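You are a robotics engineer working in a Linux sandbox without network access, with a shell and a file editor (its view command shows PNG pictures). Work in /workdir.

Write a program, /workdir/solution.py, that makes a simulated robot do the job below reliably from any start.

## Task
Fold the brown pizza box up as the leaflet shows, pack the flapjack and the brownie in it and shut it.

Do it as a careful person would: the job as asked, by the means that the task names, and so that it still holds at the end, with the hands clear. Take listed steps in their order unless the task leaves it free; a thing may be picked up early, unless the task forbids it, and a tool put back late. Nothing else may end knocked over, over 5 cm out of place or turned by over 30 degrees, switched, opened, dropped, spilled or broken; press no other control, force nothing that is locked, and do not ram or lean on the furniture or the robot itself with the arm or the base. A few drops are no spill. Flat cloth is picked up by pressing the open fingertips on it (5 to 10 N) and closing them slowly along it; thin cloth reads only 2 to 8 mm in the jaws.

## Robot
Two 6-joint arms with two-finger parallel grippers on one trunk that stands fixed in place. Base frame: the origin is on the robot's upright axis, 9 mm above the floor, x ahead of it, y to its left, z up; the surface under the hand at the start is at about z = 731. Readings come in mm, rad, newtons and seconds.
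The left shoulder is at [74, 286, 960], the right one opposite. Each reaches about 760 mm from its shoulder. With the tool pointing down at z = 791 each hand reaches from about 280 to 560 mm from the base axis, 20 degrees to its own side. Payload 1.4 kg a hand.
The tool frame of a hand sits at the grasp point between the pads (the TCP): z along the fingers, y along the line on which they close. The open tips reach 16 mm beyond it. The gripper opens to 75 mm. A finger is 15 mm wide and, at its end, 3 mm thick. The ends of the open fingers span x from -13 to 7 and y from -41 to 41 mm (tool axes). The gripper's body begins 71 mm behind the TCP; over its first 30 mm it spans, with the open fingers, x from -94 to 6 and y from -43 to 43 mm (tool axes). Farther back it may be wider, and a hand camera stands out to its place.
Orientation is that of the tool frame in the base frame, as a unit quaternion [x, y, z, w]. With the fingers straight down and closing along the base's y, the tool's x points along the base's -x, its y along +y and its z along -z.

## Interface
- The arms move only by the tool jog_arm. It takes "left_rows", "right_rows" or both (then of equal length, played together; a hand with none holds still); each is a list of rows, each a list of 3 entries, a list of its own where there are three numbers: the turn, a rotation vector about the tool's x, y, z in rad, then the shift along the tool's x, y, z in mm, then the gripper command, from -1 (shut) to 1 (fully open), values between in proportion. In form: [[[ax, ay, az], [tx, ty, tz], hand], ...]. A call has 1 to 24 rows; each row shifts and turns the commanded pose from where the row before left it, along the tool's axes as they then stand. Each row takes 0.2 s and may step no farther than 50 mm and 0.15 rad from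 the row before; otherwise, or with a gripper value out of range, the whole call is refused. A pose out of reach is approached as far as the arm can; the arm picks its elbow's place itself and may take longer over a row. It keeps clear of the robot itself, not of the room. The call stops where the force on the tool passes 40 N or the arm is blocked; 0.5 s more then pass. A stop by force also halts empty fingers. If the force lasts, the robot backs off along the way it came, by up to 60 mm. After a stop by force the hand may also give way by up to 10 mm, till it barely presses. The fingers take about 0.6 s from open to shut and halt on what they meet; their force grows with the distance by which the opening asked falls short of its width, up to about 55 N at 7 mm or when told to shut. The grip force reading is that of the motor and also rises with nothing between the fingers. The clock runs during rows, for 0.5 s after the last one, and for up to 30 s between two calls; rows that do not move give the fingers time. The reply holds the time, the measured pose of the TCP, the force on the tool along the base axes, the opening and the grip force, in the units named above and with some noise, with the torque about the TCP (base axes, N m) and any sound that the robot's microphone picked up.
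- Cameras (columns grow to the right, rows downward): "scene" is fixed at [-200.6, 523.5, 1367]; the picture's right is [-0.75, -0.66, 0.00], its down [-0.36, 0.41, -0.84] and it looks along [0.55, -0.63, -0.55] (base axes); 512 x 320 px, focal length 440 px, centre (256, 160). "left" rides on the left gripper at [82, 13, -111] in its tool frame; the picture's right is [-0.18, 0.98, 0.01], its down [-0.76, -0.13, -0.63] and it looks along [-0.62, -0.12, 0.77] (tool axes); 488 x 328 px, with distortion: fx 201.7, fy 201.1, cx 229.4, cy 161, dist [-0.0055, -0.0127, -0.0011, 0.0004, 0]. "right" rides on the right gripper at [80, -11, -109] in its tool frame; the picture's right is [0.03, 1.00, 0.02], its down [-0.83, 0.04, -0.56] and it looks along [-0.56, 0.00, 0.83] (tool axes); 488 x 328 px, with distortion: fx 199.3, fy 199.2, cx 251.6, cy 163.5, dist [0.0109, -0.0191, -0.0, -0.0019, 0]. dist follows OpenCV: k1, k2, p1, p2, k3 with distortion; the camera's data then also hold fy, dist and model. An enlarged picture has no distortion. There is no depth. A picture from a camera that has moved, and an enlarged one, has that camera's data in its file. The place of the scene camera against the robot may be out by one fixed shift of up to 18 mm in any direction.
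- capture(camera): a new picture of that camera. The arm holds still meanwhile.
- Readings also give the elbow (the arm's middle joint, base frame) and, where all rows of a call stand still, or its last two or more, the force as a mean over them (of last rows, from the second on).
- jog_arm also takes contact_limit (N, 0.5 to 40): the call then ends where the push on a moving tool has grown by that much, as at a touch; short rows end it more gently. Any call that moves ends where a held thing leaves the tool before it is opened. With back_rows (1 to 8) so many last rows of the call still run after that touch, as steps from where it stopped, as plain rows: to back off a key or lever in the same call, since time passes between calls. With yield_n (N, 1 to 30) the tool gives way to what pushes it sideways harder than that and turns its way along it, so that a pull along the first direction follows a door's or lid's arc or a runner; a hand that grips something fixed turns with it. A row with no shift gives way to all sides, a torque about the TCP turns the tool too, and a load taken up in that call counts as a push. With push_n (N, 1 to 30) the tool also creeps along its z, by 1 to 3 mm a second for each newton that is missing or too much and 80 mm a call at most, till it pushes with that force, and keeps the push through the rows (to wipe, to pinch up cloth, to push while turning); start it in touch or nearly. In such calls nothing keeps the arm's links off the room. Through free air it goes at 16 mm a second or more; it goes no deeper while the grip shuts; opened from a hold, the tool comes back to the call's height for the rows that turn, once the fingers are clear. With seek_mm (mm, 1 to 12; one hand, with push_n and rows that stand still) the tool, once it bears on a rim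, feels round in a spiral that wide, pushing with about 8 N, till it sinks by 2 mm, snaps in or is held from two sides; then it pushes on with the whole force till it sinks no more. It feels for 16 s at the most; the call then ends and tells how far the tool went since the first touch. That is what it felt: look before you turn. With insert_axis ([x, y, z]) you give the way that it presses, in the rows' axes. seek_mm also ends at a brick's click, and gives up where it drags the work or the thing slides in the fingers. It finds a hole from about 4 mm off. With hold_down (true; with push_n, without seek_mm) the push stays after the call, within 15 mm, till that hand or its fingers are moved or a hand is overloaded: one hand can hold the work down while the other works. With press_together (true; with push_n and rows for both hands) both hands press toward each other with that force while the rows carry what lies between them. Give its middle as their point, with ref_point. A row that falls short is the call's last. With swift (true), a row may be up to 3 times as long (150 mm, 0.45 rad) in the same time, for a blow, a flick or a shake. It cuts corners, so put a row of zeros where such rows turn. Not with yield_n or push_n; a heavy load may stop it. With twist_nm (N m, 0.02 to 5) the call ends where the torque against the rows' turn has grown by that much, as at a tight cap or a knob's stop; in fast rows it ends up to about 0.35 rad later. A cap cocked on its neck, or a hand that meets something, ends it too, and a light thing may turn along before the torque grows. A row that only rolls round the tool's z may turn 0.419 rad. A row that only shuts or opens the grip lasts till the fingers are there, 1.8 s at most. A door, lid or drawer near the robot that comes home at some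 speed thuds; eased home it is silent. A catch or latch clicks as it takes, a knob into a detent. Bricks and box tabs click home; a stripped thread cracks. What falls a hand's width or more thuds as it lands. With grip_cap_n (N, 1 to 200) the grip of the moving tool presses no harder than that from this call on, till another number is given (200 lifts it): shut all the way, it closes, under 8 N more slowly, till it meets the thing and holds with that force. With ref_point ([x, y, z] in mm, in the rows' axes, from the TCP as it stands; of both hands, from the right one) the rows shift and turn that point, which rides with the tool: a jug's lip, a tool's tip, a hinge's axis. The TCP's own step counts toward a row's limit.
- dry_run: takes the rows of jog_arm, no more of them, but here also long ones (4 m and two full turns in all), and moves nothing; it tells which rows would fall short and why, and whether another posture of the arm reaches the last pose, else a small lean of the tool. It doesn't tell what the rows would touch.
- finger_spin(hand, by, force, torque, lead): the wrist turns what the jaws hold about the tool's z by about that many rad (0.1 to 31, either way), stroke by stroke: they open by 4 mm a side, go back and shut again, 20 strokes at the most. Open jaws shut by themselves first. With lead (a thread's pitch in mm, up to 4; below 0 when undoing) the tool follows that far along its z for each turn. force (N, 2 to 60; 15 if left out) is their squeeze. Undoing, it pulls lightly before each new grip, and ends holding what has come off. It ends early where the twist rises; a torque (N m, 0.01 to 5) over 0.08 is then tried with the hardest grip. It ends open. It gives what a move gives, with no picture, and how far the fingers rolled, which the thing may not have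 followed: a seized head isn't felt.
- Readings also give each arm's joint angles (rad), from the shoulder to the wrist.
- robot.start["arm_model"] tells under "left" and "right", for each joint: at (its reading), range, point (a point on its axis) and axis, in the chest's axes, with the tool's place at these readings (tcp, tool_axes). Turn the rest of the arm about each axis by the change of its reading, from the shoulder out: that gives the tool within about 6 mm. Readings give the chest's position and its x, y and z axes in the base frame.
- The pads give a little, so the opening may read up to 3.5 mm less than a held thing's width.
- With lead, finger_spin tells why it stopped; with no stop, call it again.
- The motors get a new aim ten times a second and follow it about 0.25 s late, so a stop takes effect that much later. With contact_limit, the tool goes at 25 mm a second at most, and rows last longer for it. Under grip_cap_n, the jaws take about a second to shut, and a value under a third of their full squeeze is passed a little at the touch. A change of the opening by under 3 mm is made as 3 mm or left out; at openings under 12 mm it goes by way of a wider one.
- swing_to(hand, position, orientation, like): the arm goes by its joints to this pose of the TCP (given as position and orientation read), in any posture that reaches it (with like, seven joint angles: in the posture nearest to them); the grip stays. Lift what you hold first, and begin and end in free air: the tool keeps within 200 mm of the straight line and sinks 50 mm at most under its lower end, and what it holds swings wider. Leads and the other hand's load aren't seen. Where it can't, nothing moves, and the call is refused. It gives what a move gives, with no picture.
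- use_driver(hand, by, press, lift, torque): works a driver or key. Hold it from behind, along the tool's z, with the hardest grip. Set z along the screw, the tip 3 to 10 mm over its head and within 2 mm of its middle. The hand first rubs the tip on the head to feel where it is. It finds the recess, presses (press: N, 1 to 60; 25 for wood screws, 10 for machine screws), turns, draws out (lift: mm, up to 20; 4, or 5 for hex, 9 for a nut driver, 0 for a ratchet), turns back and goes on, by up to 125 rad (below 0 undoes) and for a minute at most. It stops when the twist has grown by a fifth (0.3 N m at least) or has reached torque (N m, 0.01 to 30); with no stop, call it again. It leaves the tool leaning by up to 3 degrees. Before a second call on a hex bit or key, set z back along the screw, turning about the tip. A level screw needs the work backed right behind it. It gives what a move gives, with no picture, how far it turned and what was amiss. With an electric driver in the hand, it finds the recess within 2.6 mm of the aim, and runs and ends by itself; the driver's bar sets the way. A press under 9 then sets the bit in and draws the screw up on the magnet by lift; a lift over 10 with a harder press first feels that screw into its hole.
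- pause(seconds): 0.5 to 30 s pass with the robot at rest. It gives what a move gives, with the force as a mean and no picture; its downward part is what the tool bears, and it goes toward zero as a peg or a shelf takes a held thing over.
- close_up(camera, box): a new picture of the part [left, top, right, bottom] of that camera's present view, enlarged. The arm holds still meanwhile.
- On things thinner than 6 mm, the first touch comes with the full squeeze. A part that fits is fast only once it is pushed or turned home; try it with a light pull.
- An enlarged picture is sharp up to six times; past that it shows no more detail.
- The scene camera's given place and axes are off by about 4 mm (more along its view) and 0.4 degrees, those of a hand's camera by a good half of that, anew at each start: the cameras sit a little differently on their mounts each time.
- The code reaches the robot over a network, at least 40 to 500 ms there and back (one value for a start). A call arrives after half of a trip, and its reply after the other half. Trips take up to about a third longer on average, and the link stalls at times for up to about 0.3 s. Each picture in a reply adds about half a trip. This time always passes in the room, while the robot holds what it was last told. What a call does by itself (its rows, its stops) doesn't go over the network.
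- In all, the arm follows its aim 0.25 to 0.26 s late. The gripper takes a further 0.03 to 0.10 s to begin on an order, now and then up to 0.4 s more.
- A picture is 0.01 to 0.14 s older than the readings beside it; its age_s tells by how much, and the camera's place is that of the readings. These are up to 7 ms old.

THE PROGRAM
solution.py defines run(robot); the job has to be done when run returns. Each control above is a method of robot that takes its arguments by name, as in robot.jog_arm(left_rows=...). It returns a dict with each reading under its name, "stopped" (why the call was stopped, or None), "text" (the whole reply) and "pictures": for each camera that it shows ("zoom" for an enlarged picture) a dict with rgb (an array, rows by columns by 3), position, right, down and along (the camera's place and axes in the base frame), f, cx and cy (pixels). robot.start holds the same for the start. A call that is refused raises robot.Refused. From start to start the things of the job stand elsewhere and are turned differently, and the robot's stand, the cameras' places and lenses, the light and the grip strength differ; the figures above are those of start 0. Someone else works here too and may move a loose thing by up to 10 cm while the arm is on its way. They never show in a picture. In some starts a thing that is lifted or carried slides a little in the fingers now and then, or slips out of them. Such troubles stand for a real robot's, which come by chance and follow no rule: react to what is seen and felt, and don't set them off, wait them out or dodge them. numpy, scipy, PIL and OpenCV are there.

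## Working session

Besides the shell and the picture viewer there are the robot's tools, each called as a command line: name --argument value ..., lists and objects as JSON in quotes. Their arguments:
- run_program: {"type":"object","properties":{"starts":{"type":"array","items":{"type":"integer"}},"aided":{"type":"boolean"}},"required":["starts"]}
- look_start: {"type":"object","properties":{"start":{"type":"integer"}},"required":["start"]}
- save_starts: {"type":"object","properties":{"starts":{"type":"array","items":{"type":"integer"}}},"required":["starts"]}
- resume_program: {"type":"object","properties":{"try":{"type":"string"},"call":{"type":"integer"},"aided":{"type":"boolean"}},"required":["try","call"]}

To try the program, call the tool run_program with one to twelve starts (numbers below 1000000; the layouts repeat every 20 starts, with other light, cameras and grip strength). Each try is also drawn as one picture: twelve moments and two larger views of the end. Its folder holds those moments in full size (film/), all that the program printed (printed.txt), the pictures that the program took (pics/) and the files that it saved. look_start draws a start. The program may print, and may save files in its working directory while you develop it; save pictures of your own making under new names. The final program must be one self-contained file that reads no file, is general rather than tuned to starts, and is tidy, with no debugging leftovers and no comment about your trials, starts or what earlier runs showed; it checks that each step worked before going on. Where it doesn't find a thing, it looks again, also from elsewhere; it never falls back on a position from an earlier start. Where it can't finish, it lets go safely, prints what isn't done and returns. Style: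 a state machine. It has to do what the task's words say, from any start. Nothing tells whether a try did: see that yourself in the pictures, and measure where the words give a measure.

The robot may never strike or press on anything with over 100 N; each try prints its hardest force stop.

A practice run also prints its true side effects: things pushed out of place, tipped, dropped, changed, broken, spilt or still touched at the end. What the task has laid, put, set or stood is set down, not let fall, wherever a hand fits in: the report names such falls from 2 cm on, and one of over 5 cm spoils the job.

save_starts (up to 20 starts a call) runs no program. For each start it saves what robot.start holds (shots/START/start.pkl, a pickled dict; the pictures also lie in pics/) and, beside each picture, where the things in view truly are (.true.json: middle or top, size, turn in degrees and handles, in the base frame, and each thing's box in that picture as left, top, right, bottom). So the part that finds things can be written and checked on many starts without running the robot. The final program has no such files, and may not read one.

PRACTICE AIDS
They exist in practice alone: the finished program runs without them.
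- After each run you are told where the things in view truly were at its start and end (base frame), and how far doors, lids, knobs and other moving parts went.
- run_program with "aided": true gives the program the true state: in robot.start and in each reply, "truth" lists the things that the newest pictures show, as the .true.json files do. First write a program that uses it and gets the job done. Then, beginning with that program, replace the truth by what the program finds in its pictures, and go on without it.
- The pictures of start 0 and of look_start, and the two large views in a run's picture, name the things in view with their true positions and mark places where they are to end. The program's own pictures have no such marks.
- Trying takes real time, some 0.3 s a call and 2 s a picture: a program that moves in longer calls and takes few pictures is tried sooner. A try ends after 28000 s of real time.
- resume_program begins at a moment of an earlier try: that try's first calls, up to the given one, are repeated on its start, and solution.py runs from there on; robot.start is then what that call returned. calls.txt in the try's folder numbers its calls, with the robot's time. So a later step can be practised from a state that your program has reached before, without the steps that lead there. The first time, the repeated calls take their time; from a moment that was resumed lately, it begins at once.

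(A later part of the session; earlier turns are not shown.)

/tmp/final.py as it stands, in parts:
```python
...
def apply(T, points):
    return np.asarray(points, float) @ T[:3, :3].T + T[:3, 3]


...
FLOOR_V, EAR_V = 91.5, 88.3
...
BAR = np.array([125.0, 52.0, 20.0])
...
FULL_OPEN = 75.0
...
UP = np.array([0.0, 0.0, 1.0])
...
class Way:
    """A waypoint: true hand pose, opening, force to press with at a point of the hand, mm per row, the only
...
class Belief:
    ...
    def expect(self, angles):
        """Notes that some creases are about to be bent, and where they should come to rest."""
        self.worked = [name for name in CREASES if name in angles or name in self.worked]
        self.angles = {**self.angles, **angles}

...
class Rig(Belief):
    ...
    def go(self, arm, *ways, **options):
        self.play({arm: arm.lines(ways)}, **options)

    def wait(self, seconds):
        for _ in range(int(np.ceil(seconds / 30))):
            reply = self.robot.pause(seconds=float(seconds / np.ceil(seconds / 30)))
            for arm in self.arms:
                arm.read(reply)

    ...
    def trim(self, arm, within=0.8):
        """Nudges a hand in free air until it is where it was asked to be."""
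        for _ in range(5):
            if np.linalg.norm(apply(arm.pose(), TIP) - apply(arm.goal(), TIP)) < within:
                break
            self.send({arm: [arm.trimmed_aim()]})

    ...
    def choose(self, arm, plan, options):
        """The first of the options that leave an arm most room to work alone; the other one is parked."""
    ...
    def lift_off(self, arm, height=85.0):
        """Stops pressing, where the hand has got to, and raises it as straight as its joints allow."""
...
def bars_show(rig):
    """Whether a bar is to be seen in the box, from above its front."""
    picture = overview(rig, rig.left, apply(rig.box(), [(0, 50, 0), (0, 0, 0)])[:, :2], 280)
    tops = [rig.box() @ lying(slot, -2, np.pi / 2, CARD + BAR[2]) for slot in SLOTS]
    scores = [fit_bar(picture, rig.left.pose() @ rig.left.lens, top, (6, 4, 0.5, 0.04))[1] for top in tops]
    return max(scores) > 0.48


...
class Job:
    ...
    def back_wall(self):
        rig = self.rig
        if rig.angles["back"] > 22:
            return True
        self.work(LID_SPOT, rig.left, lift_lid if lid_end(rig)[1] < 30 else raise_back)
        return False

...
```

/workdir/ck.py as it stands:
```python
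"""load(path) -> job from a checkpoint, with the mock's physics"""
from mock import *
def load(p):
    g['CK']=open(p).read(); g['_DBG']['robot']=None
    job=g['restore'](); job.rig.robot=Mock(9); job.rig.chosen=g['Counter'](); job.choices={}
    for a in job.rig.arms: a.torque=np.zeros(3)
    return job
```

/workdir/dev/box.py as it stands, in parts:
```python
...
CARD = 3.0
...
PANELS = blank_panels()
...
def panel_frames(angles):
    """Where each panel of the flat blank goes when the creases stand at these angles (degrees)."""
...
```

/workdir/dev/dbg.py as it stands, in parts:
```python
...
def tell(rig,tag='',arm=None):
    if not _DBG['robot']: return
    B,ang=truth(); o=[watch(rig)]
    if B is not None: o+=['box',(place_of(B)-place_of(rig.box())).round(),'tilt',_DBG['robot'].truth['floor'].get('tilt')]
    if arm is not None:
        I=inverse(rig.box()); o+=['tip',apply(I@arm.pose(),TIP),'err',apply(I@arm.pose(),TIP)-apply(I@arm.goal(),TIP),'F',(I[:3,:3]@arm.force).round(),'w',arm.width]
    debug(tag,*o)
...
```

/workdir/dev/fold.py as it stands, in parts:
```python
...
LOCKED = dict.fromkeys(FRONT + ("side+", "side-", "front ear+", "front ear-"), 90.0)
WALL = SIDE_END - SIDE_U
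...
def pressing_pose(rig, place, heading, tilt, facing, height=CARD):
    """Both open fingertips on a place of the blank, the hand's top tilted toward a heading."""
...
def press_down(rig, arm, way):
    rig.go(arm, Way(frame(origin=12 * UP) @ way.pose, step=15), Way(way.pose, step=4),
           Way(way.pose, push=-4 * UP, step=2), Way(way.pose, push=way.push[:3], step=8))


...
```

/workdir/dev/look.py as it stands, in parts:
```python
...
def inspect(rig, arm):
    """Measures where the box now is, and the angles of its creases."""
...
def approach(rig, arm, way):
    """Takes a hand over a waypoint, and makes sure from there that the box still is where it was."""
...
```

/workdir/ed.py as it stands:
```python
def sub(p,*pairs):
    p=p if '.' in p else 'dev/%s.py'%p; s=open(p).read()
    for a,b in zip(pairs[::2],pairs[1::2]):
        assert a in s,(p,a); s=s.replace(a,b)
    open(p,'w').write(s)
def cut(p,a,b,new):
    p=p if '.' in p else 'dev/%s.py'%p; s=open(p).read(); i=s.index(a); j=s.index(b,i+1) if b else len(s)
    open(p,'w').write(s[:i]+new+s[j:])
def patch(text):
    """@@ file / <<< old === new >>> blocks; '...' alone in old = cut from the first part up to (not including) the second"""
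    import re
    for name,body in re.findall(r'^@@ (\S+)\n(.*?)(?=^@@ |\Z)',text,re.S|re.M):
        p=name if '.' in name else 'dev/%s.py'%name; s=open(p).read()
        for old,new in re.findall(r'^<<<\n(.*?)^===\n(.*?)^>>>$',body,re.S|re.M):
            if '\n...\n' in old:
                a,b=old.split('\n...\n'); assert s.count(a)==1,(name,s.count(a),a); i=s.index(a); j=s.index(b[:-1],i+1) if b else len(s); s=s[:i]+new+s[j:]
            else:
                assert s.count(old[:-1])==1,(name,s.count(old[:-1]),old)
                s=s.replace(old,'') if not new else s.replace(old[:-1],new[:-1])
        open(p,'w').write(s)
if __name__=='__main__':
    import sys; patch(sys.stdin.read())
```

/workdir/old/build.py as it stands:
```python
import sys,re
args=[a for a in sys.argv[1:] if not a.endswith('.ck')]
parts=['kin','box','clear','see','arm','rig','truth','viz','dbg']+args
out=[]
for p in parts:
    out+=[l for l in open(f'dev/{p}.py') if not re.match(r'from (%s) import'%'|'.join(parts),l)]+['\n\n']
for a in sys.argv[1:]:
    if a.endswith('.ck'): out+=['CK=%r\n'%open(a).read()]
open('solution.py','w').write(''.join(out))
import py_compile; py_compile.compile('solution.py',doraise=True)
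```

```bash
cd /workdir && awk -F'[][]' '$2>=1255 && $2<=1375' runs/075_start115/debug.txt | cut -c1-150; echo; grep -h "grip  tip" runs/07[45]_start*/debug.txt | sed 's/.*err/err/' | tr '\n' ';' | sed 's/F \[[^]]*\]//g; s/err //g; s/  */ /g'; echo; for r in 117 127; do grep -B4 "left the\|cut short.*left hand" runs/075_start$r/debug.txt | grep -v "follow\|look" | tail -11| cut -c1-130; done
```

```text
[1259] bar [300.  218.5] 0.9 
[1262] bar [388.4 191.9] 0.75 
[1262] ! choose  [(12, 0, 0)] 0.8
[1267] near bar 0.76 
[1276] near bar 0.8 
[1290] grip  tip [ 52.1 265.8  12.8] err [-0.   0.6 -1.6] F [-0. -0. -1.] w 44.4
[1290] ! TROUBLE the fingers have missed the bar ['pack', 'work', 'pack_bar']
[1290] == pack 2 t=1915
[1291] ! reset left [ -8. -24. -32.  22.   6. -12.]
[1292] ! reset left [-1. -1.  0.  1.  2.  0.]
[1293] ! reset right [  4. -15.  15.   8.  12.  11.]
[1303] look r 84/0.67 0.60 d 0.6 2.6 [372. -75.   7.] 
[1306] look r 86/0.72 0.73 d 0.7 1.9 [373. -74.   7.] 
[1306] seen [372. -75.   7.] wing- 96(nan)
[1320] bar [300.1 218.5] 0.89 
[1323] bar [388.1 191.9] 0.77 
[1323] ! choose  [(12, 1, 1)] 0.9
[1326] near bar 0.71 
[1329] near bar 0.7 
[1333] grip  tip [ 50.  259.1  12.8] err [-0.5 -0.2 -1.9] F [-0.  1.  3.] w 47.6
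[1350] look l 96/0.77 0.71 d 0.3 0.8 [372. -75.   7.] 
[1353] look l 97/0.67 0.60 d 0.4 1.6 [371. -75.   7.] 
[1353] seen [372. -75.   7.] flap 52(nan) wing- 88(nan)
[1353] == pack 3 t=2007
[1364] bar [408.1 -71. ] 0.74 
[1370] bar [300.  218.5] 0.89 
[1370] ! choose  [(0, 0, 0)] 0.0
[1373] near bar 0.86 

[ 0.2 -1.5 -0.5] w 50.0;[-1.1 0.2 -2. ] w 45.4;[-3. 3.1 -3.9] w 49.9;[-0.4 1.3 -1.4] w 47.9;[-0.7 -0.4 -0.5] w 47.3;[ 0.5 0.1 -0.3] w 49.7;[-0.1 -0.2 -0.9] w 50.2;[-0.9 -0.2 -1. ] w 47.4;[-0.9 -1.5 -1.2] w 47.7;[ 1.2 0.1 -0.6] w 47.7;[-0.4 -0.4 -0.9] w 47.7;[ 0.2 -0.7 -0.3] w 47.0;[-0.2 -0.1 -0.2] w 50.1;[-0.9 1.5 -0.9] w 45.4;[ 1.5 -2.8 1.3] w 47.6;[-0.9 1.7 -1.5] w 47.3;[ 0.9 0.6 -0.8] w 48.7;[-0.8 0.1 0.2] w 47.3;[-0.4 0.7 -1.1] w 47.3;[-0.2 0.5 -1.1] w 46.8;[-0.9 0.4 -1.5] w 50.7;[-0.9 1.4 -2.8] w 50.2;[-1.5 0.5 -1.8] w 48.0;[-3.5 0.6 -3.3] w 50.0;[-0.6 0.1 -1.7] w 48.3;[ 0.1 -0.6 0.7] w 50.8;[-0.9 2.2 -0.5] w 50.4;[0.5 0.3 0. ] w 47.6;[-0.1 -0.3 0.4] w 47.1;[-0.2 -0.7 -2.3] w 47.4;[ 0.6 0.5 -0.6] w 47.1;[-0.5 -1.3 -0.2] w 49.8;[ 0.2 -0.9 -0.7] w 50.4;[-1.8 -1.4 -0.3] w 46.5;[ 0.2 1. -0.2] w 47.9;[0.1 0.2 0.5] w 50.0;[-0.1 -1.5 -4. ] w 50.1;[-1.4 -2.1 -4.3] w 49.0;[-0.4 -0.7 0.2] w 47.0;[-1.5 1.6 -0.4] w 50.6;[-0. 0.6 -1.6] w 44.4;[-0.5 -0.2 -1.9] w 47.6;[-0.6 0.7 -0.9] w 49.9;[-0.5 1.5 -2.1] w 50.8;[ 0.5 1.2 -0.9] w 48.6;[-0. 0.1 -0.5] w 49.9;[-3.1 2.5 -3. ] w 47.1;[ 1.2 0.4 -0.3] w 45.5;[ 0.1 -1.4 -0.5] w 50.0;[-1.8 -0.7 -2. ] w 47.2;[ 0.4 0.6 -0.7] w 47.3;[-0.9 2.6 -0.9] w 50.0;[ 1.7 0.1 -1.6] w 46.8;[-0. -0.4 -1.1] w 50.8;[ 0.3 -0.7 -1.9] w 47.5;[ 0. -0.9 -1.3] w 50.6;[-1. -1.1 -0.7] w 47.8;[-0.5 0.4 -1.2] w 48.0;[-0.2 -0.5 0.8] w 47.4;[-0.7 1.1 0.3] w 50.2;[-1.1 -0.3 -0.9] w 49.6;[-0.7 0.1 -0.7] w 45.0;
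[862] pinched nan nan nan nan nan nan nan tip [-44.5  86.7  34. ] err [ 0.5 -1.1 19.1] F [-3.  6.  9.] w 14.6
[868] ! stopped in row 5 (left hand): the held thing left the tool; 
[872] F 21 -3 nan nan nan nan nan nan nan tip [-51.5  91.   22.1] err [-2.   1.4  5.2] F [-1.  1. 24.] w 11.2
[874] F 21 -8 nan nan nan nan nan nan nan tip [-50.8  90.8  21.9] err [-1.4 -1.7  5.6] F [-3.  3. 24.] w 12.0
[876] ! stopped in row 7 (left hand): the held thing left the tool; 
--
[1604] ! choose  [(8, 0, 0)] 0.5
[1609] near bar 0.75 
[1622] near bar 0.77 
[1636] grip  tip [ 33.6 271.3  11.9] err [-3.1  2.5 -3. ] F [ 3. -0. -1.] w 47.1
[1639] ! TROUBLE a move was cut short: stopped in row 9 (left hand): the held thing left the tool; the commanded pose is now the m
[1583] ! choose  [(12, 0, 0)] 0.8
[1588] near bar 0.72 
[1601] near bar 0.67 
[1615] grip  tip [ 74.  185.4  14. ] err [-1.  -1.1 -0.7] F [ 5. -4. -2.] w 47.8
[1618] ! TROUBLE a move was cut short: stopped in row 6 (left hand): the held thing left the tool; the commanded pose is now the m
--
[1657] ! choose  [(4, 0, 0)] 0.2
[1662] near bar 0.79 
[1667] near bar 0.69 
[1679] grip  tip [ 75.7 191.4  14. ] err [-0.5  0.4 -1.2] F [ 1. -1. -2.] w 48.0
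[1682] ! TROUBLE a move was cut short: stopped in row 7 (left hand): the held thing left the tool; the commanded pose is now the m
```

```bash
cd /workdir && cat > /tmp/sl.py <<'E'
import pickle,sys,numpy as np
for run,c in (('075_start127',1615),('075_start127',1679),('075_start117',1636),('074_start109',1408),('075_start115',1333)):
    L=pickle.load(open('runs/%s/log.pkl'%run,'rb')); print(run)
    for i in range(c-2,c+5):
        n,k,r=L[i]
        if n in('dry_run','capture'): continue
        print('  ',i,n,len(k.get('left_rows',[])),r['time_s'],r['left_position'],r['left_gripper_width'],r['left_gripper_force'],r.get('heard'),(r['stopped'] or '')[:20],[round(x[1][2]) for x in k.get('left_rows',[])])
E
python3 /tmp/sl.py; grep "\] bar\|grip " runs/075_start127/debug.txt | cut -c1-100
```

```text
075_start127
   1613 jog_arm 2 2709.6 [401.4, 93.1, 768.7] 68.0 0.0 None  [0, 0]
   1615 jog_arm 6 2711.9 [401.4, 93.1, 768.8] 47.8 2.5 None  [0, 0, 0, 0, 0, 0]
   1617 jog_arm 8 2715.0 [400.4, 93.6, 818.4] 24.1 0.1 None stopped in row 6 (le [-8, -6, -11, -11, -11, -11, -11, 0]
   1618 pause 0 2717.8 [400.3, 93.4, 818.3] 0.4 0.1 None  []
   1619 jog_arm 8 2720.2 [402.7, 102.7, 850.9] 14.8 0.1 None  [0, 0, -21, -7, -7, -7, -7, 0]
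075_start127
   1677 jog_arm 2 2814.3 [399.9, 96.1, 769.7] 69.0 0.1 None  [-1, 0]
   1679 jog_arm 6 2816.7 [400.0, 96.2, 769.7] 48.0 3.7 None  [1, 0, 0, 0, 0, 0]
   1681 jog_arm 8 2820.0 [397.5, 98.0, 830.3] 23.5 0.1 None stopped in row 7 (le [-4, -4, -11, -11, -11, -11, -11, 0]
   1682 pause 0 2822.8 [397.6, 98.1, 830.2] 0.0 0.1 None  []
   1683 swing_to 0 2823.8 [397.4, 97.8, 830.2] 0.0 0.0 None  []
075_start117
   1634 jog_arm 2 2299.5 [394.8, 180.1, 764.7] 67.9 0.1 None  [-1, 0]
   1636 jog_arm 6 2301.4 [394.8, 179.9, 764.6] 47.1 4.0 None  [1, 0, 0, 0, 0, 0]
   1638 jog_arm 9 2305.3 [396.4, 180.1, 827.4] 24.7 0.1 None stopped in row 9 (le [-4, -4, -3, -11, -11, -11, -11, -11, 0]
   1639 pause 0 2307.9 [396.5, 180.3, 827.3] 0.8 0.1 None  []
   1640 jog_arm 7 2309.9 [394.0, 183.4, 850.0] 14.3 0.0 None  [1, 0, -17, -6, -6, -6, 0]
074_start109
   1406 jog_arm 2 2167.1 [337.8, 221.7, 771.5] 68.9 0.2 None  [0, 0]
   1408 jog_arm 6 2169.0 [336.8, 222.3, 770.6] 48.3 5.5 None  [3, 0, 0, 0, 0, 0]
   1410 jog_arm 8 2172.3 [338.9, 222.1, 827.1] 18.5 0.0 None stopped in row 7 (le [-7, -6, -11, -11, -11, -11, -11, 0]
   1411 pause 0 2174.9 [338.9, 222.1, 827.1] 0.0 39.8 None  []
   1412 jog_arm 7 2176.9 [338.0, 225.8, 856.0] 14.0 0.0 None  [0, 0, -16, -8, -8, -7, 0]
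075_start115
   1331 jog_arm 7 1978.9 [388.0, 190.7, 758.3] 69.0 0.1 None  [4, 4, 4, 4, 4, 4, 0]
   1333 jog_arm 6 1982.1 [387.1, 191.0, 756.4] 47.6 2.5 None  [0, 0, 0, 0, 0, 0]
   1335 jog_arm 9 1984.5 [386.4, 192.5, 818.3] 47.6 2.7 None  [-15, -7, -4, -11, -11, -11, -11, -11, 0]
   1337 jog_arm 24 1990.0 [409.5, -27.6, 825.0] 47.6 3.1 None  [11, -2, -1, -1, -1, -1, -1, -1, 0, 0, -1, 0, 0, 0, 0, 1, 1, 1, 1, 1, 1, 1, 1, 2]
[1580] bar [325.9 152.2] 0.94 
[1583] bar [405.7  89. ] 0.74 
[1615] grip  tip [ 74.  185.4  14. ] err [-1.  -1.1 -0.7] F [ 5. -4. -2.] w 47.8
[1654] bar [326.4 152.1] 0.93 
[1657] bar [402.   90.9] 0.72 
[1679] grip  tip [ 75.7 191.4  14. ] err [-0.5  0.4 -1.2] F [ 1. -1. -2.] w 48.0
[1711] bar [ 292.  -128.6] 0.34 
[1714] bar [295.2 -83. ] 0.28 
[1720] bar [326.2 152.2] 0.95 
[1723] bar [421.2 114.9] 0.86 
[1726] bar [423.  114.7] 0.67 
[1740] grip  tip [ 88.7 210.8  15.6] err [-0.2 -0.5  0.8] F [-0. -1.  2.] w 47.4
[1779] bar [ 386.7 -122.2] 0.78 
[1785] bar [326.5 152.6] 0.94 
[1805] grip  tip [ -4.9 263.1  16.2] err [-0.7  1.1  0.3] F [ 4. -2. -1.] w 50.2
[1850] bar [ 316.2 -107.8] 0.92 
[1853] bar [ 386.4 -122.6] 0.75 
```

```bash
cd /workdir && export OMP_NUM_THREADS=1 && sed -n 1,22p dev/box.py && cat >> dev/fold.py <<'E'


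def press_ridge(rig):
    """Presses on the inner wall of the shut box, to seat its tabs as deep as they go."""
    arm = rig.left
    *place, height = apply(panel_frames(LOCKED)["inner"], (*PANELS["inner"][1], CARD / 2)) + CARD / 2 * UP

    def plan(option):
        return [Way(pressing_pose(rig, place, *option, height + lift), FULL_OPEN, -force * UP)
                for lift, force in ((0, 26), (12, 0), (40, 0))]

    option = rig.choose(arm, plan, [(heading, *rest) for *rest, heading in product((0, 15), (1, -1), (90, -90))])
    approach(rig, arm, plan(option)[0])
    rig.expect({name: rig.angles[name] for name in ("back", "lid")})
    rig.go(arm, plan(option)[1])
    rig.trim(arm, 1.2)
    press_down(rig, arm, plan(option)[0])
    tell(rig, 'ridge', arm)  #DEV
    rig.wait(10)
    tell(rig, 'ridge', arm)  #DEV
    rig.lift_off(arm, 110)
E
python3 ed.py <<'E'
@@ job
<<<
        if level and (self.pressed_home or self.strokes[shut_lid,] > 2) and not bars_show(rig):
            return True
        if self.back_wall():
===
        if level and (self.pressed_home or self.strokes[shut_lid,] > 2) and not bars_show(rig):
            if self.strokes[press_ridge]:
                return True
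            self.strokes[press_ridge] += 1
            press_ridge(rig)
            inspect(rig, rig.left)
        elif self.back_wall():
>>>
@@ pack
<<<
    if abs(arm.width - BAR[1]) > 7:
===
    if abs(arm.width - BAR[1]) > 11:
>>>
<<<
        if abs(arm.width - BAR[1]) < 7:
===
        if abs(arm.width - BAR[1]) < 11:
>>>
E
cat > /tmp/pr2.py <<'E'
import sys,pickle,glob
sys.path.insert(0,'/workdir')
from ck import *
VERB[0]=2
print(g['apply'](g['panel_frames'](g['LOCKED'])["inner"], (*g['PANELS']["inner"][1], g['CARD'] / 2)),g['CARD'])
for d in sorted(glob.glob('runs/075_start*')):
    job=load(sorted(glob.glob(d+'/shut_*.ck'))[-1]); print(d[-3:],round(job.rig.angles['back']),round(job.rig.angles['lid']),job.pressed_home,end=' '); job.run()
E
python3 /tmp/pr2.py 2>&1 | cut -c1-150; grep -h "short\|show" runs/075_start*/debug.txt | tr '\n' ' ' | sed 's/\[[0-9]*\] ! TROUBLE[^[]*\[[^]]*\]//g'
```

```text
from kin import *  #DEV
from scipy.spatial import ConvexHull

# The blank, in mm, lying flat: u runs across it, v toward its front, from the middle of its floor.
CARD = 3.0
SIDE_U, SIDE_END = 86.5, 134.5
FLOOR_V, EAR_V = 91.5, 88.3
TOP_V, INNER_V, INNER_END = 139.5, 146.5, 192.0
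LID_V, FLAP_V, FLAP_END = -139.7, -313.0, -352.6
WING_U, WING_END = 82.4, 121.9


def across(*corners):
    """Outline that is symmetric across the blank, from its corners on the +u side."""
    return list(corners) + [(-u, v) for u, v in reversed(corners)]


def blank_panels():
    """name: (parent, point on the crease, direction from the crease into the panel, outline)."""
    panels = {
        "floor": (None, None, None, across((SIDE_U, -FLOOR_V), (SIDE_U, FLOOR_V))),
        "front": ("floor", (0, FLOOR_V), (0, 1), across((SIDE_U, FLOOR_V), (87.8, 97), (87.8, TOP_V))),
[ 0.  84.5 49.5] 3.0
112 91 90 True [0] ! choose  [(-90, 0, 1)] 0.2 ['choose']
The box is folded, packed and shut.
113 94 87 True [0] ! choose  [(-90, 0, 1)] 0.2 ['choose']
The box is folded, packed and shut.
114 87 94 True [0] ! choose  [(-90, 0, 1)] 0.2 ['choose']
The box is folded, packed and shut.
115 86 95 True [0] ! choose  [(-90, 0, 1)] 0.2 ['choose']
The box is folded, packed and shut.
116 91 90 True [0] ! choose  [(-90, 0, 1)] 0.2 ['choose']
The box is folded, packed and shut.
117 91 90 True [0] ! choose  [(-90, 0, 1)] 0.2 ['choose']
The box is folded, packed and shut.
118 94 88 True [0] ! choose  [(-90, 0, 1)] 0.2 ['choose']
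The box is folded, packed and shut.
119 89 92 True [0] ! choose  [(-90, 0, 1)] 0.2 ['choose']
The box is folded, packed and shut.
122 90 92 True [0] ! choose  [(-90, 0, 1)] 0.2 ['choose']
The box is folded, packed and shut.
125 89 92 True [0] ! choose  [(-90, 0, 1)] 0.2 ['choose']
The box is folded, packed and shut.
127 91 90 True [0] ! choose  [(-90, 0, 1)] 0.2 ['choose']
The box is folded, packed and shut.
129 91 90 True [0] ! choose  [(-90, 0, 1)] 0.2 ['choose']
The box is folded, packed and shut.
 [1813] short -0.9 [1831] show [0.19, 0.18] [1495] short -2.6 [1513] show [0.32, 0.25]  [1626] short -1.2 [1644] show [0.34, 0.32] [162] ! dry right hand would fall short: row 3 (row 3: the arm would meet the other arm; short by 3.0 mm and 0.017 rad; no clear posture reaches the last pose fro 12 [165] ! dry left hand would fall short: row 4, 5 (row 4: the arm would meet the other arm; short by 16.0 mm and 0.035 rad; another posture of the arm reaches the  34 [1492] short -1.6 [1510] show [0.26, 0.17]  [1660] short 0.2 [1678] show [0.24, 0.25]  [1786] short -1.0 [1804] show [0.3, 0.32] [1586] short -0.7 [1604] show [0.2, 0.15]  [1429] short -1.0 [1447] show [0.29, 0.27]  [1703] short -2.1 [1721] show [0.16, 0.17] [1562] short -0.6 [1580] show [0.2, 0.19]    [1917] short -0.8 [1935] show [0.22, 0.22] [1500] short -1.3 [1518] show [0.3, 0.29] 
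```

```bash
cd /workdir && export OMP_NUM_THREADS=1 && python3 ed.py <<'E'
@@ fold
<<<
    *place, height = apply(panel_frames(LOCKED)["inner"], (*PANELS["inner"][1], CARD / 2)) + CARD / 2 * UP

    def plan(option):
        return [Way(pressing_pose(rig, place, *option, height + lift), FULL_OPEN, -force * UP)
===

    def plan(option):
        return [Way(pressing_pose(rig, (0, FLOOR_V - 5), *option, WALL + CARD + lift), FULL_OPEN, -force * UP)
>>>
<<<
    """Presses on the inner wall of the shut box, to seat its tabs as deep as they go."""
===
    """Presses on the front wall of the shut box, to seat the inner wall's tabs as deep as they go."""
>>>
E
python3 /tmp/pr2.py 2>&1 | tail -3 | cut -c1-150; python3 mock.py 7 | tail -3; cp -r dev old/dev19 && python3 build.py troubles=14 wall=6500
```

```text
The box is folded, packed and shut.
129 91 90 True [0] ! choose  [(-90, 0, 1)] 0.2 ['choose']
The box is folded, packed and shut.
[0] ! place shut_lid [380. -81.  -0.] [ 380. -120.    4.] 1.8 6 ['work']
The box is folded, packed and shut.
7 ok 1768.8000000000002 s
```

run_program --starts '[147,167,132,120,121,123,124,126,128,130,131,135]'

```text
start 147: the program ran to its end; ended at 3102 s after 1937 calls; force stops 0; side effects: none; picture: runs/076_start147/film.png
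truly, at the start (base frame, mm): brown pizza box middle [353.0, -199.0, 741.0], turned 154.0 degrees; flapjack middle [320.0, 155.0, 759.0], turned 88.0 degrees; brown pizza box inside top [352.0, -200.0, 743.0], turned 154.0 degrees; brownie middle [398.0, 92.0, 759.0], turned -120.0 degrees; tray bake board middle [370.0, 126.0, 744.0], turned -104.0 degrees; brown pizza box right side middle [253.0, -151.0, 741.0], turned to -0.0 degrees (shut 90.0, open 0.0); brown pizza box right front ear middle [304.0, -45.0, 742.0], turned to -0.0 degrees (shut 90.0, open 0.0); brown pizza box front wall middle [403.0, -94.0, 742.0], turned to -0.1 degrees (shut 90.0, open 0.0); brown pizza box right back ear middle [203.0, -254.0, 741.0], turned to 0.1 degrees (shut 90.0, open 0.0); brown pizza box wall top middle [415.0, -70.0, 742.0], turned to -0.0 degrees (shut 90.0, open 0.0); brown pizza box inner wall middle [427.0, -46.0, 742.0], turned to -0.0 degrees (shut 90.0, open 0.0); brown pizza box back wall middle [302.0, -303.0, 741.0], turned to 0.1 degrees (shut 90.0, open 0.0); brown pizza box left side middle [452.0, -247.0, 741.0], turned to 0.0 degrees (shut 90.0, open 0.0); brown pizza box left front ear middle [503.0, -141.0, 742.0], turned to 1.4 degrees (shut 90.0, open 0.0); brown pizza box left back ear middle [402.0, -350.0, 741.0], turned to -0.0 degrees (shut 90.0, open 0.0); brown pizza box right lid wing middle [162.0, -361.0, 741.0], turned to 0.0 degrees (shut 90.0, open 0.0)
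truly, at the end (base frame, mm): brown pizza box inside top [365.0, -101.0, 742.0], turned -175.0 degrees; brown pizza box right back ear middle [312.0, -193.0, 765.0], turned to 89.4 degrees (shut 90.0, open 0.0); brown pizza box back wall middle [372.0, -192.0, 765.0], turned to 87.5 degrees (shut 90.0, open 0.0); brown pizza box lid middle [365.0, -107.0, 785.0], turned to 94.6 degrees (shut 90.0, open 0.0); box leaflet middle [583.0, -541.0, 872.0], turned -87.0 degrees; brown pizza box right lid wing middle [285.0, -111.0, 767.0], turned to 96.3 degrees (shut 90.0, open 0.0); tray bake board middle [370.0, 126.0, 744.0], turned -104.0 degrees; brown pizza box right side middle [278.0, -107.0, 765.0], turned to 89.6 degrees (shut 90.0, open 0.0); brown pizza box left lid wing middle [445.0, -98.0, 767.0], turned to 95.6 degrees (shut 90.0, open 0.0); brown pizza box left side middle [451.0, -93.0, 765.0], turned to 89.8 degrees (shut 90.0, open 0.0); yellow t-shirt middle [606.0, -160.0, 770.0], its own corners (two of the hem, then the upper outer ends) [[504.0, -117.0, 741.0], [624.0, -167.0, 742.0], [661.0, -274.0, 740.0], [562.0, -77.0, 740.0]], the middle of its top edge [703.0, -186.0, 744.0], 23% lying open; brown pizza box wall top middle [357.0, -11.0, 789.0], turned to 88.0 degrees (shut 90.0, open 0.0); brown pizza box inner wall middle [357.0, -15.0, 765.0], turned to 92.6 degrees (shut 90.0, open 0.0); brown pizza box front wall middle [357.0, -8.0, 765.0], turned to 89.5 degrees (shut 90.0, open 0.0)
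truly, parts that move: brown pizza box right side turns from 90 (shut) to 0 (open) degrees: -0 at the start, -0 to 138.7 on the way, 89.6 at the end; brown pizza box right front ear turns from 90 (shut) to 0 (open) degrees: -0 at the start, -8.8 to 146.2 on the way, 89.6 at the end; brown pizza box front wall turns from 90 (shut) to 0 (open) degrees: -0.1 at the start, -0.6 to 91 on the way, 89.5 at the end; brown pizza box right back ear turns from 90 (shut) to 0 (open) degrees: 0.1 at the start, -8.8 to 142.5 on the way, 89.4 at the end; brown pizza box wall top turns from 90 (shut) to 0 (open) degrees: -0 at the start, -0 to 88 on the way, 88 at the end; brown pizza box inner wall turns from 90 (shut) to 0 (open) degrees: -0 at the start, -0.1 to 126.7 on the way, 92.6 at the end; brown pizza box back wall turns from 90 (shut) to 0 (open) degrees: 0.1 at the start, -0.3 to 90.5 on the way, 87.5 at the end; brown pizza box left side turns from 90 (shut) to 0 (open) degrees: 0 at the start, 0 to 137.8 on the way, 89.8 at the end
While trying to get the blank clear of the cloth: a hand would come too near to the robot
The box is folded, packed and shut.

start 167: the program ran to its end; ended at 2963 s after 1962 calls; force stops 1, the hardest at 42 N; side effects: none; picture: runs/076_start167/film.png
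truly, at the start (base frame, mm): brown pizza box middle [353.0, -199.0, 741.0], turned 154.0 degrees; flapjack middle [320.0, 155.0, 759.0], turned 88.0 degrees; brown pizza box inside top [352.0, -200.0, 743.0], turned 154.0 degrees; brownie middle [398.0, 92.0, 759.0], turned -120.0 degrees; tray bake board middle [370.0, 126.0, 744.0], turned -104.0 degrees; brown pizza box front wall middle [403.0, -94.0, 742.0], turned to -0.1 degrees (shut 90.0, open 0.0); brown pizza box right side middle [253.0, -151.0, 741.0], turned to -0.0 degrees (shut 90.0, open 0.0); brown pizza box wall top middle [415.0, -70.0, 742.0], turned to -0.0 degrees (shut 90.0, open 0.0); brown pizza box right front ear middle [304.0, -45.0, 742.0], turned to -0.0 degrees (shut 90.0, open 0.0); brown pizza box left side middle [452.0, -247.0, 741.0], turned to 0.0 degrees (shut 90.0, open 0.0); brown pizza box inner wall middle [427.0, -46.0, 742.0], turned to -0.0 degrees (shut 90.0, open 0.0); brown pizza box left front ear middle [503.0, -141.0, 742.0], turned to 1.4 degrees (shut 90.0, open 0.0); brown pizza box back wall middle [302.0, -303.0, 741.0], turned to 0.1 degrees (shut 90.0, open 0.0); brown pizza box right back ear middle [203.0, -254.0, 741.0], turned to 0.1 degrees (shut 90.0, open 0.0); brown pizza box left back ear middle [402.0, -350.0, 741.0], turned to -0.0 degrees (shut 90.0, open 0.0); yellow t-shirt middle [589.0, -150.0, 771.0], its own corners (two of the hem, then the upper outer ends) [[510.0, -145.0, 740.0], [582.0, -145.0, 740.0], [626.0, -253.0, 740.0], [543.0, -67.0, 740.0]], the middle of its top edge [669.0, -182.0, 744.0], 21% lying open
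truly, at the end (base frame, mm): brown pizza box middle [367.0, -95.0, 741.0], turned 176.0 degrees; brown pizza box inside top [366.0, -97.0, 742.0], turned 176.0 degrees; brown pizza box back wall middle [361.0, -188.0, 765.0], turned to 87.7 degrees (shut 90.0, open 0.0); brown pizza box right back ear middle [302.0, -180.0, 765.0], turned to 89.4 degrees (shut 90.0, open 0.0); box leaflet middle [593.0, -543.0, 872.0], turned -89.0 degrees; brown pizza box lid middle [366.0, -102.0, 785.0], turned to 94.5 degrees (shut 90.0, open 0.0); tray bake board middle [370.0, 126.0, 744.0], turned -104.0 degrees; brown pizza box right lid wing middle [287.0, -95.0, 767.0], turned to 98.2 degrees (shut 90.0, open 0.0); brown pizza box left lid wing middle [444.0, -105.0, 767.0], turned to 101.1 degrees (shut 90.0, open 0.0); brown pizza box right side middle [280.0, -90.0, 765.0], turned to 89.6 degrees (shut 90.0, open 0.0); brown pizza box left side middle [453.0, -101.0, 765.0], turned to 89.6 degrees (shut 90.0, open 0.0); yellow t-shirt middle [622.0, -175.0, 766.0], its own corners (two of the hem, then the upper outer ends) [[522.0, -145.0, 741.0], [640.0, -187.0, 743.0], [671.0, -293.0, 740.0], [575.0, -146.0, 740.0]], the middle of its top edge [719.0, -208.0, 745.0], 20% lying open; brown pizza box wall top middle [372.0, -7.0, 788.0], turned to 93.3 degrees (shut 90.0, open 0.0); brown pizza box inner wall middle [372.0, -10.0, 765.0], turned to 87.1 degrees (shut 90.0, open 0.0); brown pizza box front wall middle [372.0, -4.0, 765.0], turned to 89.5 degrees (shut 90.0, open 0.0)
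truly, parts that move: brown pizza box front wall turns from 90 (shut) to 0 (open) degrees: -0.1 at the start, -0.6 to 93 on the way, 89.5 at the end; brown pizza box right side turns from 90 (shut) to 0 (open) degrees: -0 at the start, -0 to 141.3 on the way, 89.6 at the end; brown pizza box wall top turns from 90 (shut) to 0 (open) degrees: -0 at the start, -0.8 to 93.3 on the way, 93.3 at the end; brown pizza box right front ear turns from 90 (shut) to 0 (open) degrees: -0 at the start, -14.1 to 144.6 on the way, 89.6 at the end; brown pizza box left side turns from 90 (shut) to 0 (open) degrees: 0 at the start, 0 to 137.7 on the way, 89.6 at the end; brown pizza box inner wall turns from 90 (shut) to 0 (open) degrees: -0 at the start, -0 to 124 on the way, 87.1 at the end; brown pizza box left front ear turns from 90 (shut) to 0 (open) degrees: 1.4 at the start, -6.7 to 145 on the way, 89.6 at the end; brown pizza box back wall turns from 90 (shut) to 0 (open) degrees: 0.1 at the start, -6.7 to 90.5 on the way, 87.7 at the end
While trying to fold up the front wall: a move was cut short: stopped in row 11 (right hand): the force on the tool passed its limit at 42 N (the readings are from after the stop); the commanded pose is now the measured one
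The box is folded, packed and shut.

start 132: the program ran to its end; ended at 2296 s after 1459 calls; force stops 1, the hardest at 47 N; side effects: none; picture: runs/076_start132/film.png
truly, at the start (base frame, mm): brown pizza box middle [305.0, -173.0, 737.0], turned -164.0 degrees; flapjack middle [314.0, 243.0, 756.0], turned 129.0 degrees; brown pizza box inside top [305.0, -174.0, 738.0], turned -164.0 degrees; brownie middle [237.0, 198.0, 756.0], turned 112.0 degrees; tray bake board middle [274.0, 238.0, 741.0], turned -54.0 degrees; brown pizza box front wall middle [272.0, -62.0, 737.0], turned to -0.0 degrees (shut 90.0, open 0.0); brown pizza box wall top middle [265.0, -35.0, 737.0], turned to -0.0 degrees (shut 90.0, open 0.0); brown pizza box inner wall middle [257.0, -9.0, 737.0], turned to 0.0 degrees (shut 90.0, open 0.0); brown pizza box right front ear middle [166.0, -91.0, 737.0], turned to -0.0 degrees (shut 90.0, open 0.0); brown pizza box left front ear middle [378.0, -29.0, 737.0], turned to -0.0 degrees (shut 90.0, open 0.0); brown pizza box right side middle [199.0, -204.0, 737.0], turned to 0.0 degrees (shut 90.0, open 0.0); brown pizza box left side middle [411.0, -142.0, 737.0], turned to 0.0 degrees (shut 90.0, open 0.0); brown pizza box back wall middle [337.0, -284.0, 737.0], turned to -0.0 degrees (shut 90.0, open 0.0); brown pizza box right back ear middle [231.0, -314.0, 737.0], turned to 0.0 degrees (shut 90.0, open 0.0); yellow t-shirt middle [599.0, -9.0, 767.0], its own corners (two of the hem, then the upper outer ends) [[521.0, -20.0, 737.0], [592.0, -6.0, 737.0], [656.0, -103.0, 737.0], [538.0, 63.0, 737.0]], the middle of its top edge [684.0, -25.0, 740.0], 21% lying open; brown pizza box left back ear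 middle [443.0, -253.0, 737.0], turned to 0.0 degrees (shut 90.0, open 0.0)
truly, at the end (base frame, mm): brown pizza box middle [361.0, -71.0, 737.0], turned -173.0 degrees; brown pizza box inside top [361.0, -73.0, 738.0], turned -173.0 degrees; tray bake board middle [274.0, 238.0, 741.0], turned -54.0 degrees; brown pizza box right back ear middle [313.0, -166.0, 761.0], turned to 89.5 degrees (shut 90.0, open 0.0); brown pizza box back wall middle [373.0, -162.0, 761.0], turned to 89.0 degrees (shut 90.0, open 0.0); brown pizza box lid middle [362.0, -77.0, 782.0], turned to 93.1 degrees (shut 90.0, open 0.0); brown pizza box right lid wing middle [282.0, -85.0, 763.0], turned to 95.5 degrees (shut 90.0, open 0.0); box leaflet middle [677.0, -414.0, 868.0], turned -81.0 degrees; brown pizza box right side middle [275.0, -82.0, 761.0], turned to 89.4 degrees (shut 90.0, open 0.0); brown pizza box left side middle [447.0, -60.0, 761.0], turned to 89.4 degrees (shut 90.0, open 0.0); brown pizza box wall top middle [350.0, 17.0, 785.0], turned to 88.8 degrees (shut 90.0, open 0.0); brown pizza box front wall middle [349.0, 20.0, 761.0], turned to 89.5 degrees (shut 90.0, open 0.0); brown pizza box inner wall middle [350.0, 14.0, 761.0], turned to 91.7 degrees (shut 90.0, open 0.0); brown pizza box lid flap middle [350.0, 10.0, 759.0], turned to 85.3 degrees (shut 90.0, open 0.0)
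truly, parts that move: brown pizza box front wall turns from 90 (shut) to 0 (open) degrees: -0 at the start, -1.7 to 93.6 on the way, 89.5 at the end; brown pizza box wall top turns from 90 (shut) to 0 (open) degrees: -0 at the start, -2.9 to 88.8 on the way, 88.8 at the end; brown pizza box inner wall turns from 90 (shut) to 0 (open) degrees: 0 at the start, 0 to 122.7 on the way, 91.7 at the end; brown pizza box right front ear turns from 90 (shut) to 0 (open) degrees: -0 at the start, -13.8 to 142 on the way, 89.6 at the end; brown pizza box left front ear turns from 90 (shut) to 0 (open) degrees: -0 at the start, -3.2 to 145.3 on the way, 89.6 at the end; brown pizza box right side turns from 90 (shut) to 0 (open) degrees: 0 at the start, 0 to 141.1 on the way, 89.4 at the end; brown pizza box left side turns from 90 (shut) to 0 (open) degrees: 0 at the start, 0 to 136 on the way, 89.4 at the end; brown pizza box back wall turns from 90 (shut) to 0 (open) degrees: -0 at the start, -0.2 to 90.5 on the way, 89 at the end
While trying to fold up the front wall: a move was cut short: stopped in row 12 (right hand): the force on the tool passed its limit at 47 N (the readings are from after the stop); the commanded pose is now the measured one
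The box is folded, packed and shut.

start 120: the program ran to its end; ended at 2564 s after 1698 calls; force stops 0; side effects: none; picture: runs/076_start120/film.png
truly, at the start (base frame, mm): brown pizza box middle [324.0, -229.0, 733.0], turned 166.0 degrees; flapjack middle [310.0, 154.0, 752.0], turned 110.0 degrees; brown pizza box inside top [324.0, -231.0, 734.0], turned 166.0 degrees; brownie middle [377.0, 212.0, 752.0], turned -80.0 degrees; brown pizza box front wall middle [352.0, -117.0, 733.0], turned to -0.0 degrees (shut 90.0, open 0.0); brown pizza box left side middle [432.0, -256.0, 733.0], turned to 0.0 degrees (shut 90.0, open 0.0); brown pizza box wall top middle [359.0, -90.0, 733.0], turned to -0.0 degrees (shut 90.0, open 0.0); brown pizza box right side middle [217.0, -203.0, 733.0], turned to 0.0 degrees (shut 90.0, open 0.0); tray bake board middle [329.0, 182.0, 737.0], turned -68.0 degrees; brown pizza box left front ear middle [460.0, -142.0, 733.0], turned to -0.0 degrees (shut 90.0, open 0.0); brown pizza box inner wall middle [365.0, -64.0, 733.0], turned to 0.0 degrees (shut 90.0, open 0.0); brown pizza box right front ear middle [245.0, -89.0, 733.0], turned to -0.0 degrees (shut 90.0, open 0.0); brown pizza box back wall middle [297.0, -342.0, 733.0], turned to -0.0 degrees (shut 90.0, open 0.0); brown pizza box left back ear middle [404.0, -368.0, 733.0], turned to 0.0 degrees (shut 90.0, open 0.0); brown pizza box right back ear middle [190.0, -315.0, 733.0], turned to 0.0 degrees (shut 90.0, open 0.0); yellow t-shirt middle [589.0, -100.0, 763.0], its own corners (two of the hem, then the upper outer ends) [[510.0, -98.0, 733.0], [582.0, -95.0, 733.0], [630.0, -202.0, 732.0], [541.0, -19.0, 732.0]], the middle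 of its top edge [671.0, -129.0, 736.0], 21% lying open
truly, at the end (base frame, mm): brown pizza box middle [379.0, -83.0, 733.0], turned -175.0 degrees; brown pizza box inside top [379.0, -84.0, 734.0], turned -175.0 degrees; brown pizza box right back ear middle [326.0, -175.0, 757.0], turned to 89.5 degrees (shut 90.0, open 0.0); brown pizza box back wall middle [386.0, -175.0, 757.0], turned to 88.3 degrees (shut 90.0, open 0.0); tray bake board middle [329.0, 182.0, 737.0], turned -68.0 degrees; box leaflet middle [593.0, -484.0, 864.0], turned -96.0 degrees; brown pizza box lid middle [379.0, -89.0, 778.0], turned to 93.7 degrees (shut 90.0, open 0.0); brown pizza box right lid wing middle [299.0, -93.0, 759.0], turned to 94.3 degrees (shut 90.0, open 0.0); brown pizza box right side middle [292.0, -89.0, 757.0], turned to 89.5 degrees (shut 90.0, open 0.0); brown pizza box left side middle [465.0, -76.0, 757.0], turned to 89.5 degrees (shut 90.0, open 0.0); brown pizza box wall top middle [372.0, 6.0, 781.0], turned to 88.7 degrees (shut 90.0, open 0.0); brown pizza box front wall middle [372.0, 9.0, 757.0], turned to 89.5 degrees (shut 90.0, open 0.0); yellow t-shirt middle [589.0, -100.0, 763.0], its own corners (two of the hem, then the upper outer ends) [[510.0, -98.0, 733.0], [582.0, -95.0, 733.0], [630.0, -202.0, 732.0], [541.0, -19.0, 732.0]], the middle of its top edge [671.0, -129.0, 736.0], 21% lying open; brown pizza box inner wall middle [372.0, 2.0, 757.0], turned to 91.8 degrees (shut 90.0, open 0.0); brown pizza box lid flap middle [372.0, -2.0, 755.0], turned to 84.5 degrees (shut 90.0, open 0.0)
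truly, parts that move: brown pizza box front wall turns from 90 (shut) to 0 (open) degrees: -0 at the start, -1.6 to 90.9 on the way, 89.5 at the end; brown pizza box left side turns from 90 (shut) to 0 (open) degrees: 0 at the start, 0 to 137.8 on the way, 89.5 at the end; brown pizza box wall top turns from 90 (shut) to 0 (open) degrees: -0 at the start, -0 to 88.7 on the way, 88.7 at the end; brown pizza box right side turns from 90 (shut) to 0 (open) degrees: 0 at the start, 0 to 142 on the way, 89.5 at the end; brown pizza box left front ear turns from 90 (shut) to 0 (open) degrees: -0 at the start, -6.9 to 144.7 on the way, 89.6 at the end; brown pizza box inner wall turns from 90 (shut) to 0 (open) degrees: 0 at the start, 0 to 124.3 on the way, 91.8 at the end; brown pizza box right front ear turns from 90 (shut) to 0 (open) degrees: -0 at the start, -16.6 to 143.6 on the way, 89.6 at the end; brown pizza box back wall turns from 90 (shut) to 0 (open) degrees: -0 at the start, -0.6 to 90.5 on the way, 88.3 at the end
The box is folded, packed and shut.

start 121: the program ran to its end; ended at 2494 s after 1625 calls; force stops 0; side effects: none; picture: runs/076_start121/film.png
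truly, at the start (base frame, mm): brown pizza box middle [350.0, -151.0, 739.0], turned -157.0 degrees; flapjack middle [328.0, 160.0, 757.0], turned 92.0 degrees; brown pizza box inside top [350.0, -153.0, 740.0], turned -157.0 degrees; brownie middle [411.0, 185.0, 757.0], turned -68.0 degrees; tray bake board middle [363.0, 171.0, 742.0], turned -95.0 degrees; brown pizza box inner wall middle [283.0, 6.0, 739.0], turned to 0.0 degrees (shut 90.0, open 0.0); brown pizza box wall top middle [294.0, -19.0, 739.0], turned to -0.0 degrees (shut 90.0, open 0.0); brown pizza box left front ear middle [405.0, 0.0, 739.0], turned to -0.0 degrees (shut 90.0, open 0.0); brown pizza box front wall middle [304.0, -44.0, 739.0], turned to -0.0 degrees (shut 90.0, open 0.0); brown pizza box right front ear middle [202.0, -86.0, 739.0], turned to -0.0 degrees (shut 90.0, open 0.0); brown pizza box right side middle [248.0, -194.0, 739.0], turned to 0.0 degrees (shut 90.0, open 0.0); brown pizza box left side middle [452.0, -108.0, 739.0], turned to 0.0 degrees (shut 90.0, open 0.0); brown pizza box right back ear middle [293.0, -300.0, 739.0], turned to 0.0 degrees (shut 90.0, open 0.0); brown pizza box back wall middle [395.0, -258.0, 739.0], turned to -0.0 degrees (shut 90.0, open 0.0); yellow t-shirt middle [632.0, -57.0, 769.0], its own corners (two of the hem, then the upper outer ends) [[553.0, -65.0, 739.0], [625.0, -53.0, 739.0], [685.0, -153.0, 738.0], [574.0, 18.0, 738.0]], the middle of its top edge [716.0, -75.0, 742.0], 21% lying open; brown pizza box left back ear middle [496.0, -214.0, 739.0], turned to 0.0 degrees (shut 90.0, open 0.0)
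truly, at the end (base frame, mm): brown pizza box middle [377.0, -69.0, 739.0], turned -176.0 degrees; brown pizza box inside top [377.0, -70.0, 740.0], turned -176.0 degrees; brown pizza box right back ear middle [323.0, -161.0, 763.0], turned to 89.4 degrees (shut 90.0, open 0.0); brown pizza box back wall middle [383.0, -161.0, 763.0], turned to 87.5 degrees (shut 90.0, open 0.0); tray bake board middle [363.0, 171.0, 742.0], turned -95.0 degrees; brown pizza box lid middle [377.0, -76.0, 784.0], turned to 94.6 degrees (shut 90.0, open 0.0); brown pizza box right lid wing middle [298.0, -79.0, 765.0], turned to 98.0 degrees (shut 90.0, open 0.0); brown pizza box right side middle [290.0, -74.0, 763.0], turned to 89.6 degrees (shut 90.0, open 0.0); brown pizza box left side middle [463.0, -63.0, 763.0], turned to 89.6 degrees (shut 90.0, open 0.0); brown pizza box wall top middle [371.0, 20.0, 787.0], turned to 88.6 degrees (shut 90.0, open 0.0); brown pizza box front wall middle [371.0, 23.0, 763.0], turned to 89.5 degrees (shut 90.0, open 0.0); brown pizza box right front ear middle [314.0, 16.0, 763.0], turned to 89.6 degrees (shut 90.0, open 0.0); brown pizza box inner wall middle [371.0, 16.0, 763.0], turned to 91.9 degrees (shut 90.0, open 0.0); box leaflet middle [725.0, -442.0, 870.0], turned -96.0 degrees; brown pizza box lid flap middle [371.0, 12.0, 761.0], turned to 83.5 degrees (shut 90.0, open 0.0)
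truly, parts that move: brown pizza box inner wall turns from 90 (shut) to 0 (open) degrees: 0 at the start, -0.1 to 121.1 on the way, 91.9 at the end; brown pizza box wall top turns from 90 (shut) to 0 (open) degrees: -0 at the start, -0 to 88.6 on the way, 88.6 at the end; brown pizza box left front ear turns from 90 (shut) to 0 (open) degrees: -0 at the start, -0.3 to 148.1 on the way, 89.6 at the end; brown pizza box front wall turns from 90 (shut) to 0 (open) degrees: -0 at the start, -0.1 to 96.2 on the way, 89.5 at the end; brown pizza box right front ear turns from 90 (shut) to 0 (open) degrees: -0 at the start, -4.4 to 143.1 on the way, 89.6 at the end; brown pizza box right side turns from 90 (shut) to 0 (open) degrees: 0 at the start, 0 to 136.4 on the way, 89.6 at the end; brown pizza box left side turns from 90 (shut) to 0 (open) degrees: 0 at the start, 0 to 134.2 on the way, 89.6 at the end; brown pizza box right back ear turns from 90 (shut) to 0 (open) degrees: 0 at the start, -4.4 to 142 on the way, 89.4 at the end
The box is folded, packed and shut.

start 123: the program ran to its end; ended at 2882 s after 1787 calls; force stops 0; side effects: none; picture: runs/076_start123/film.png
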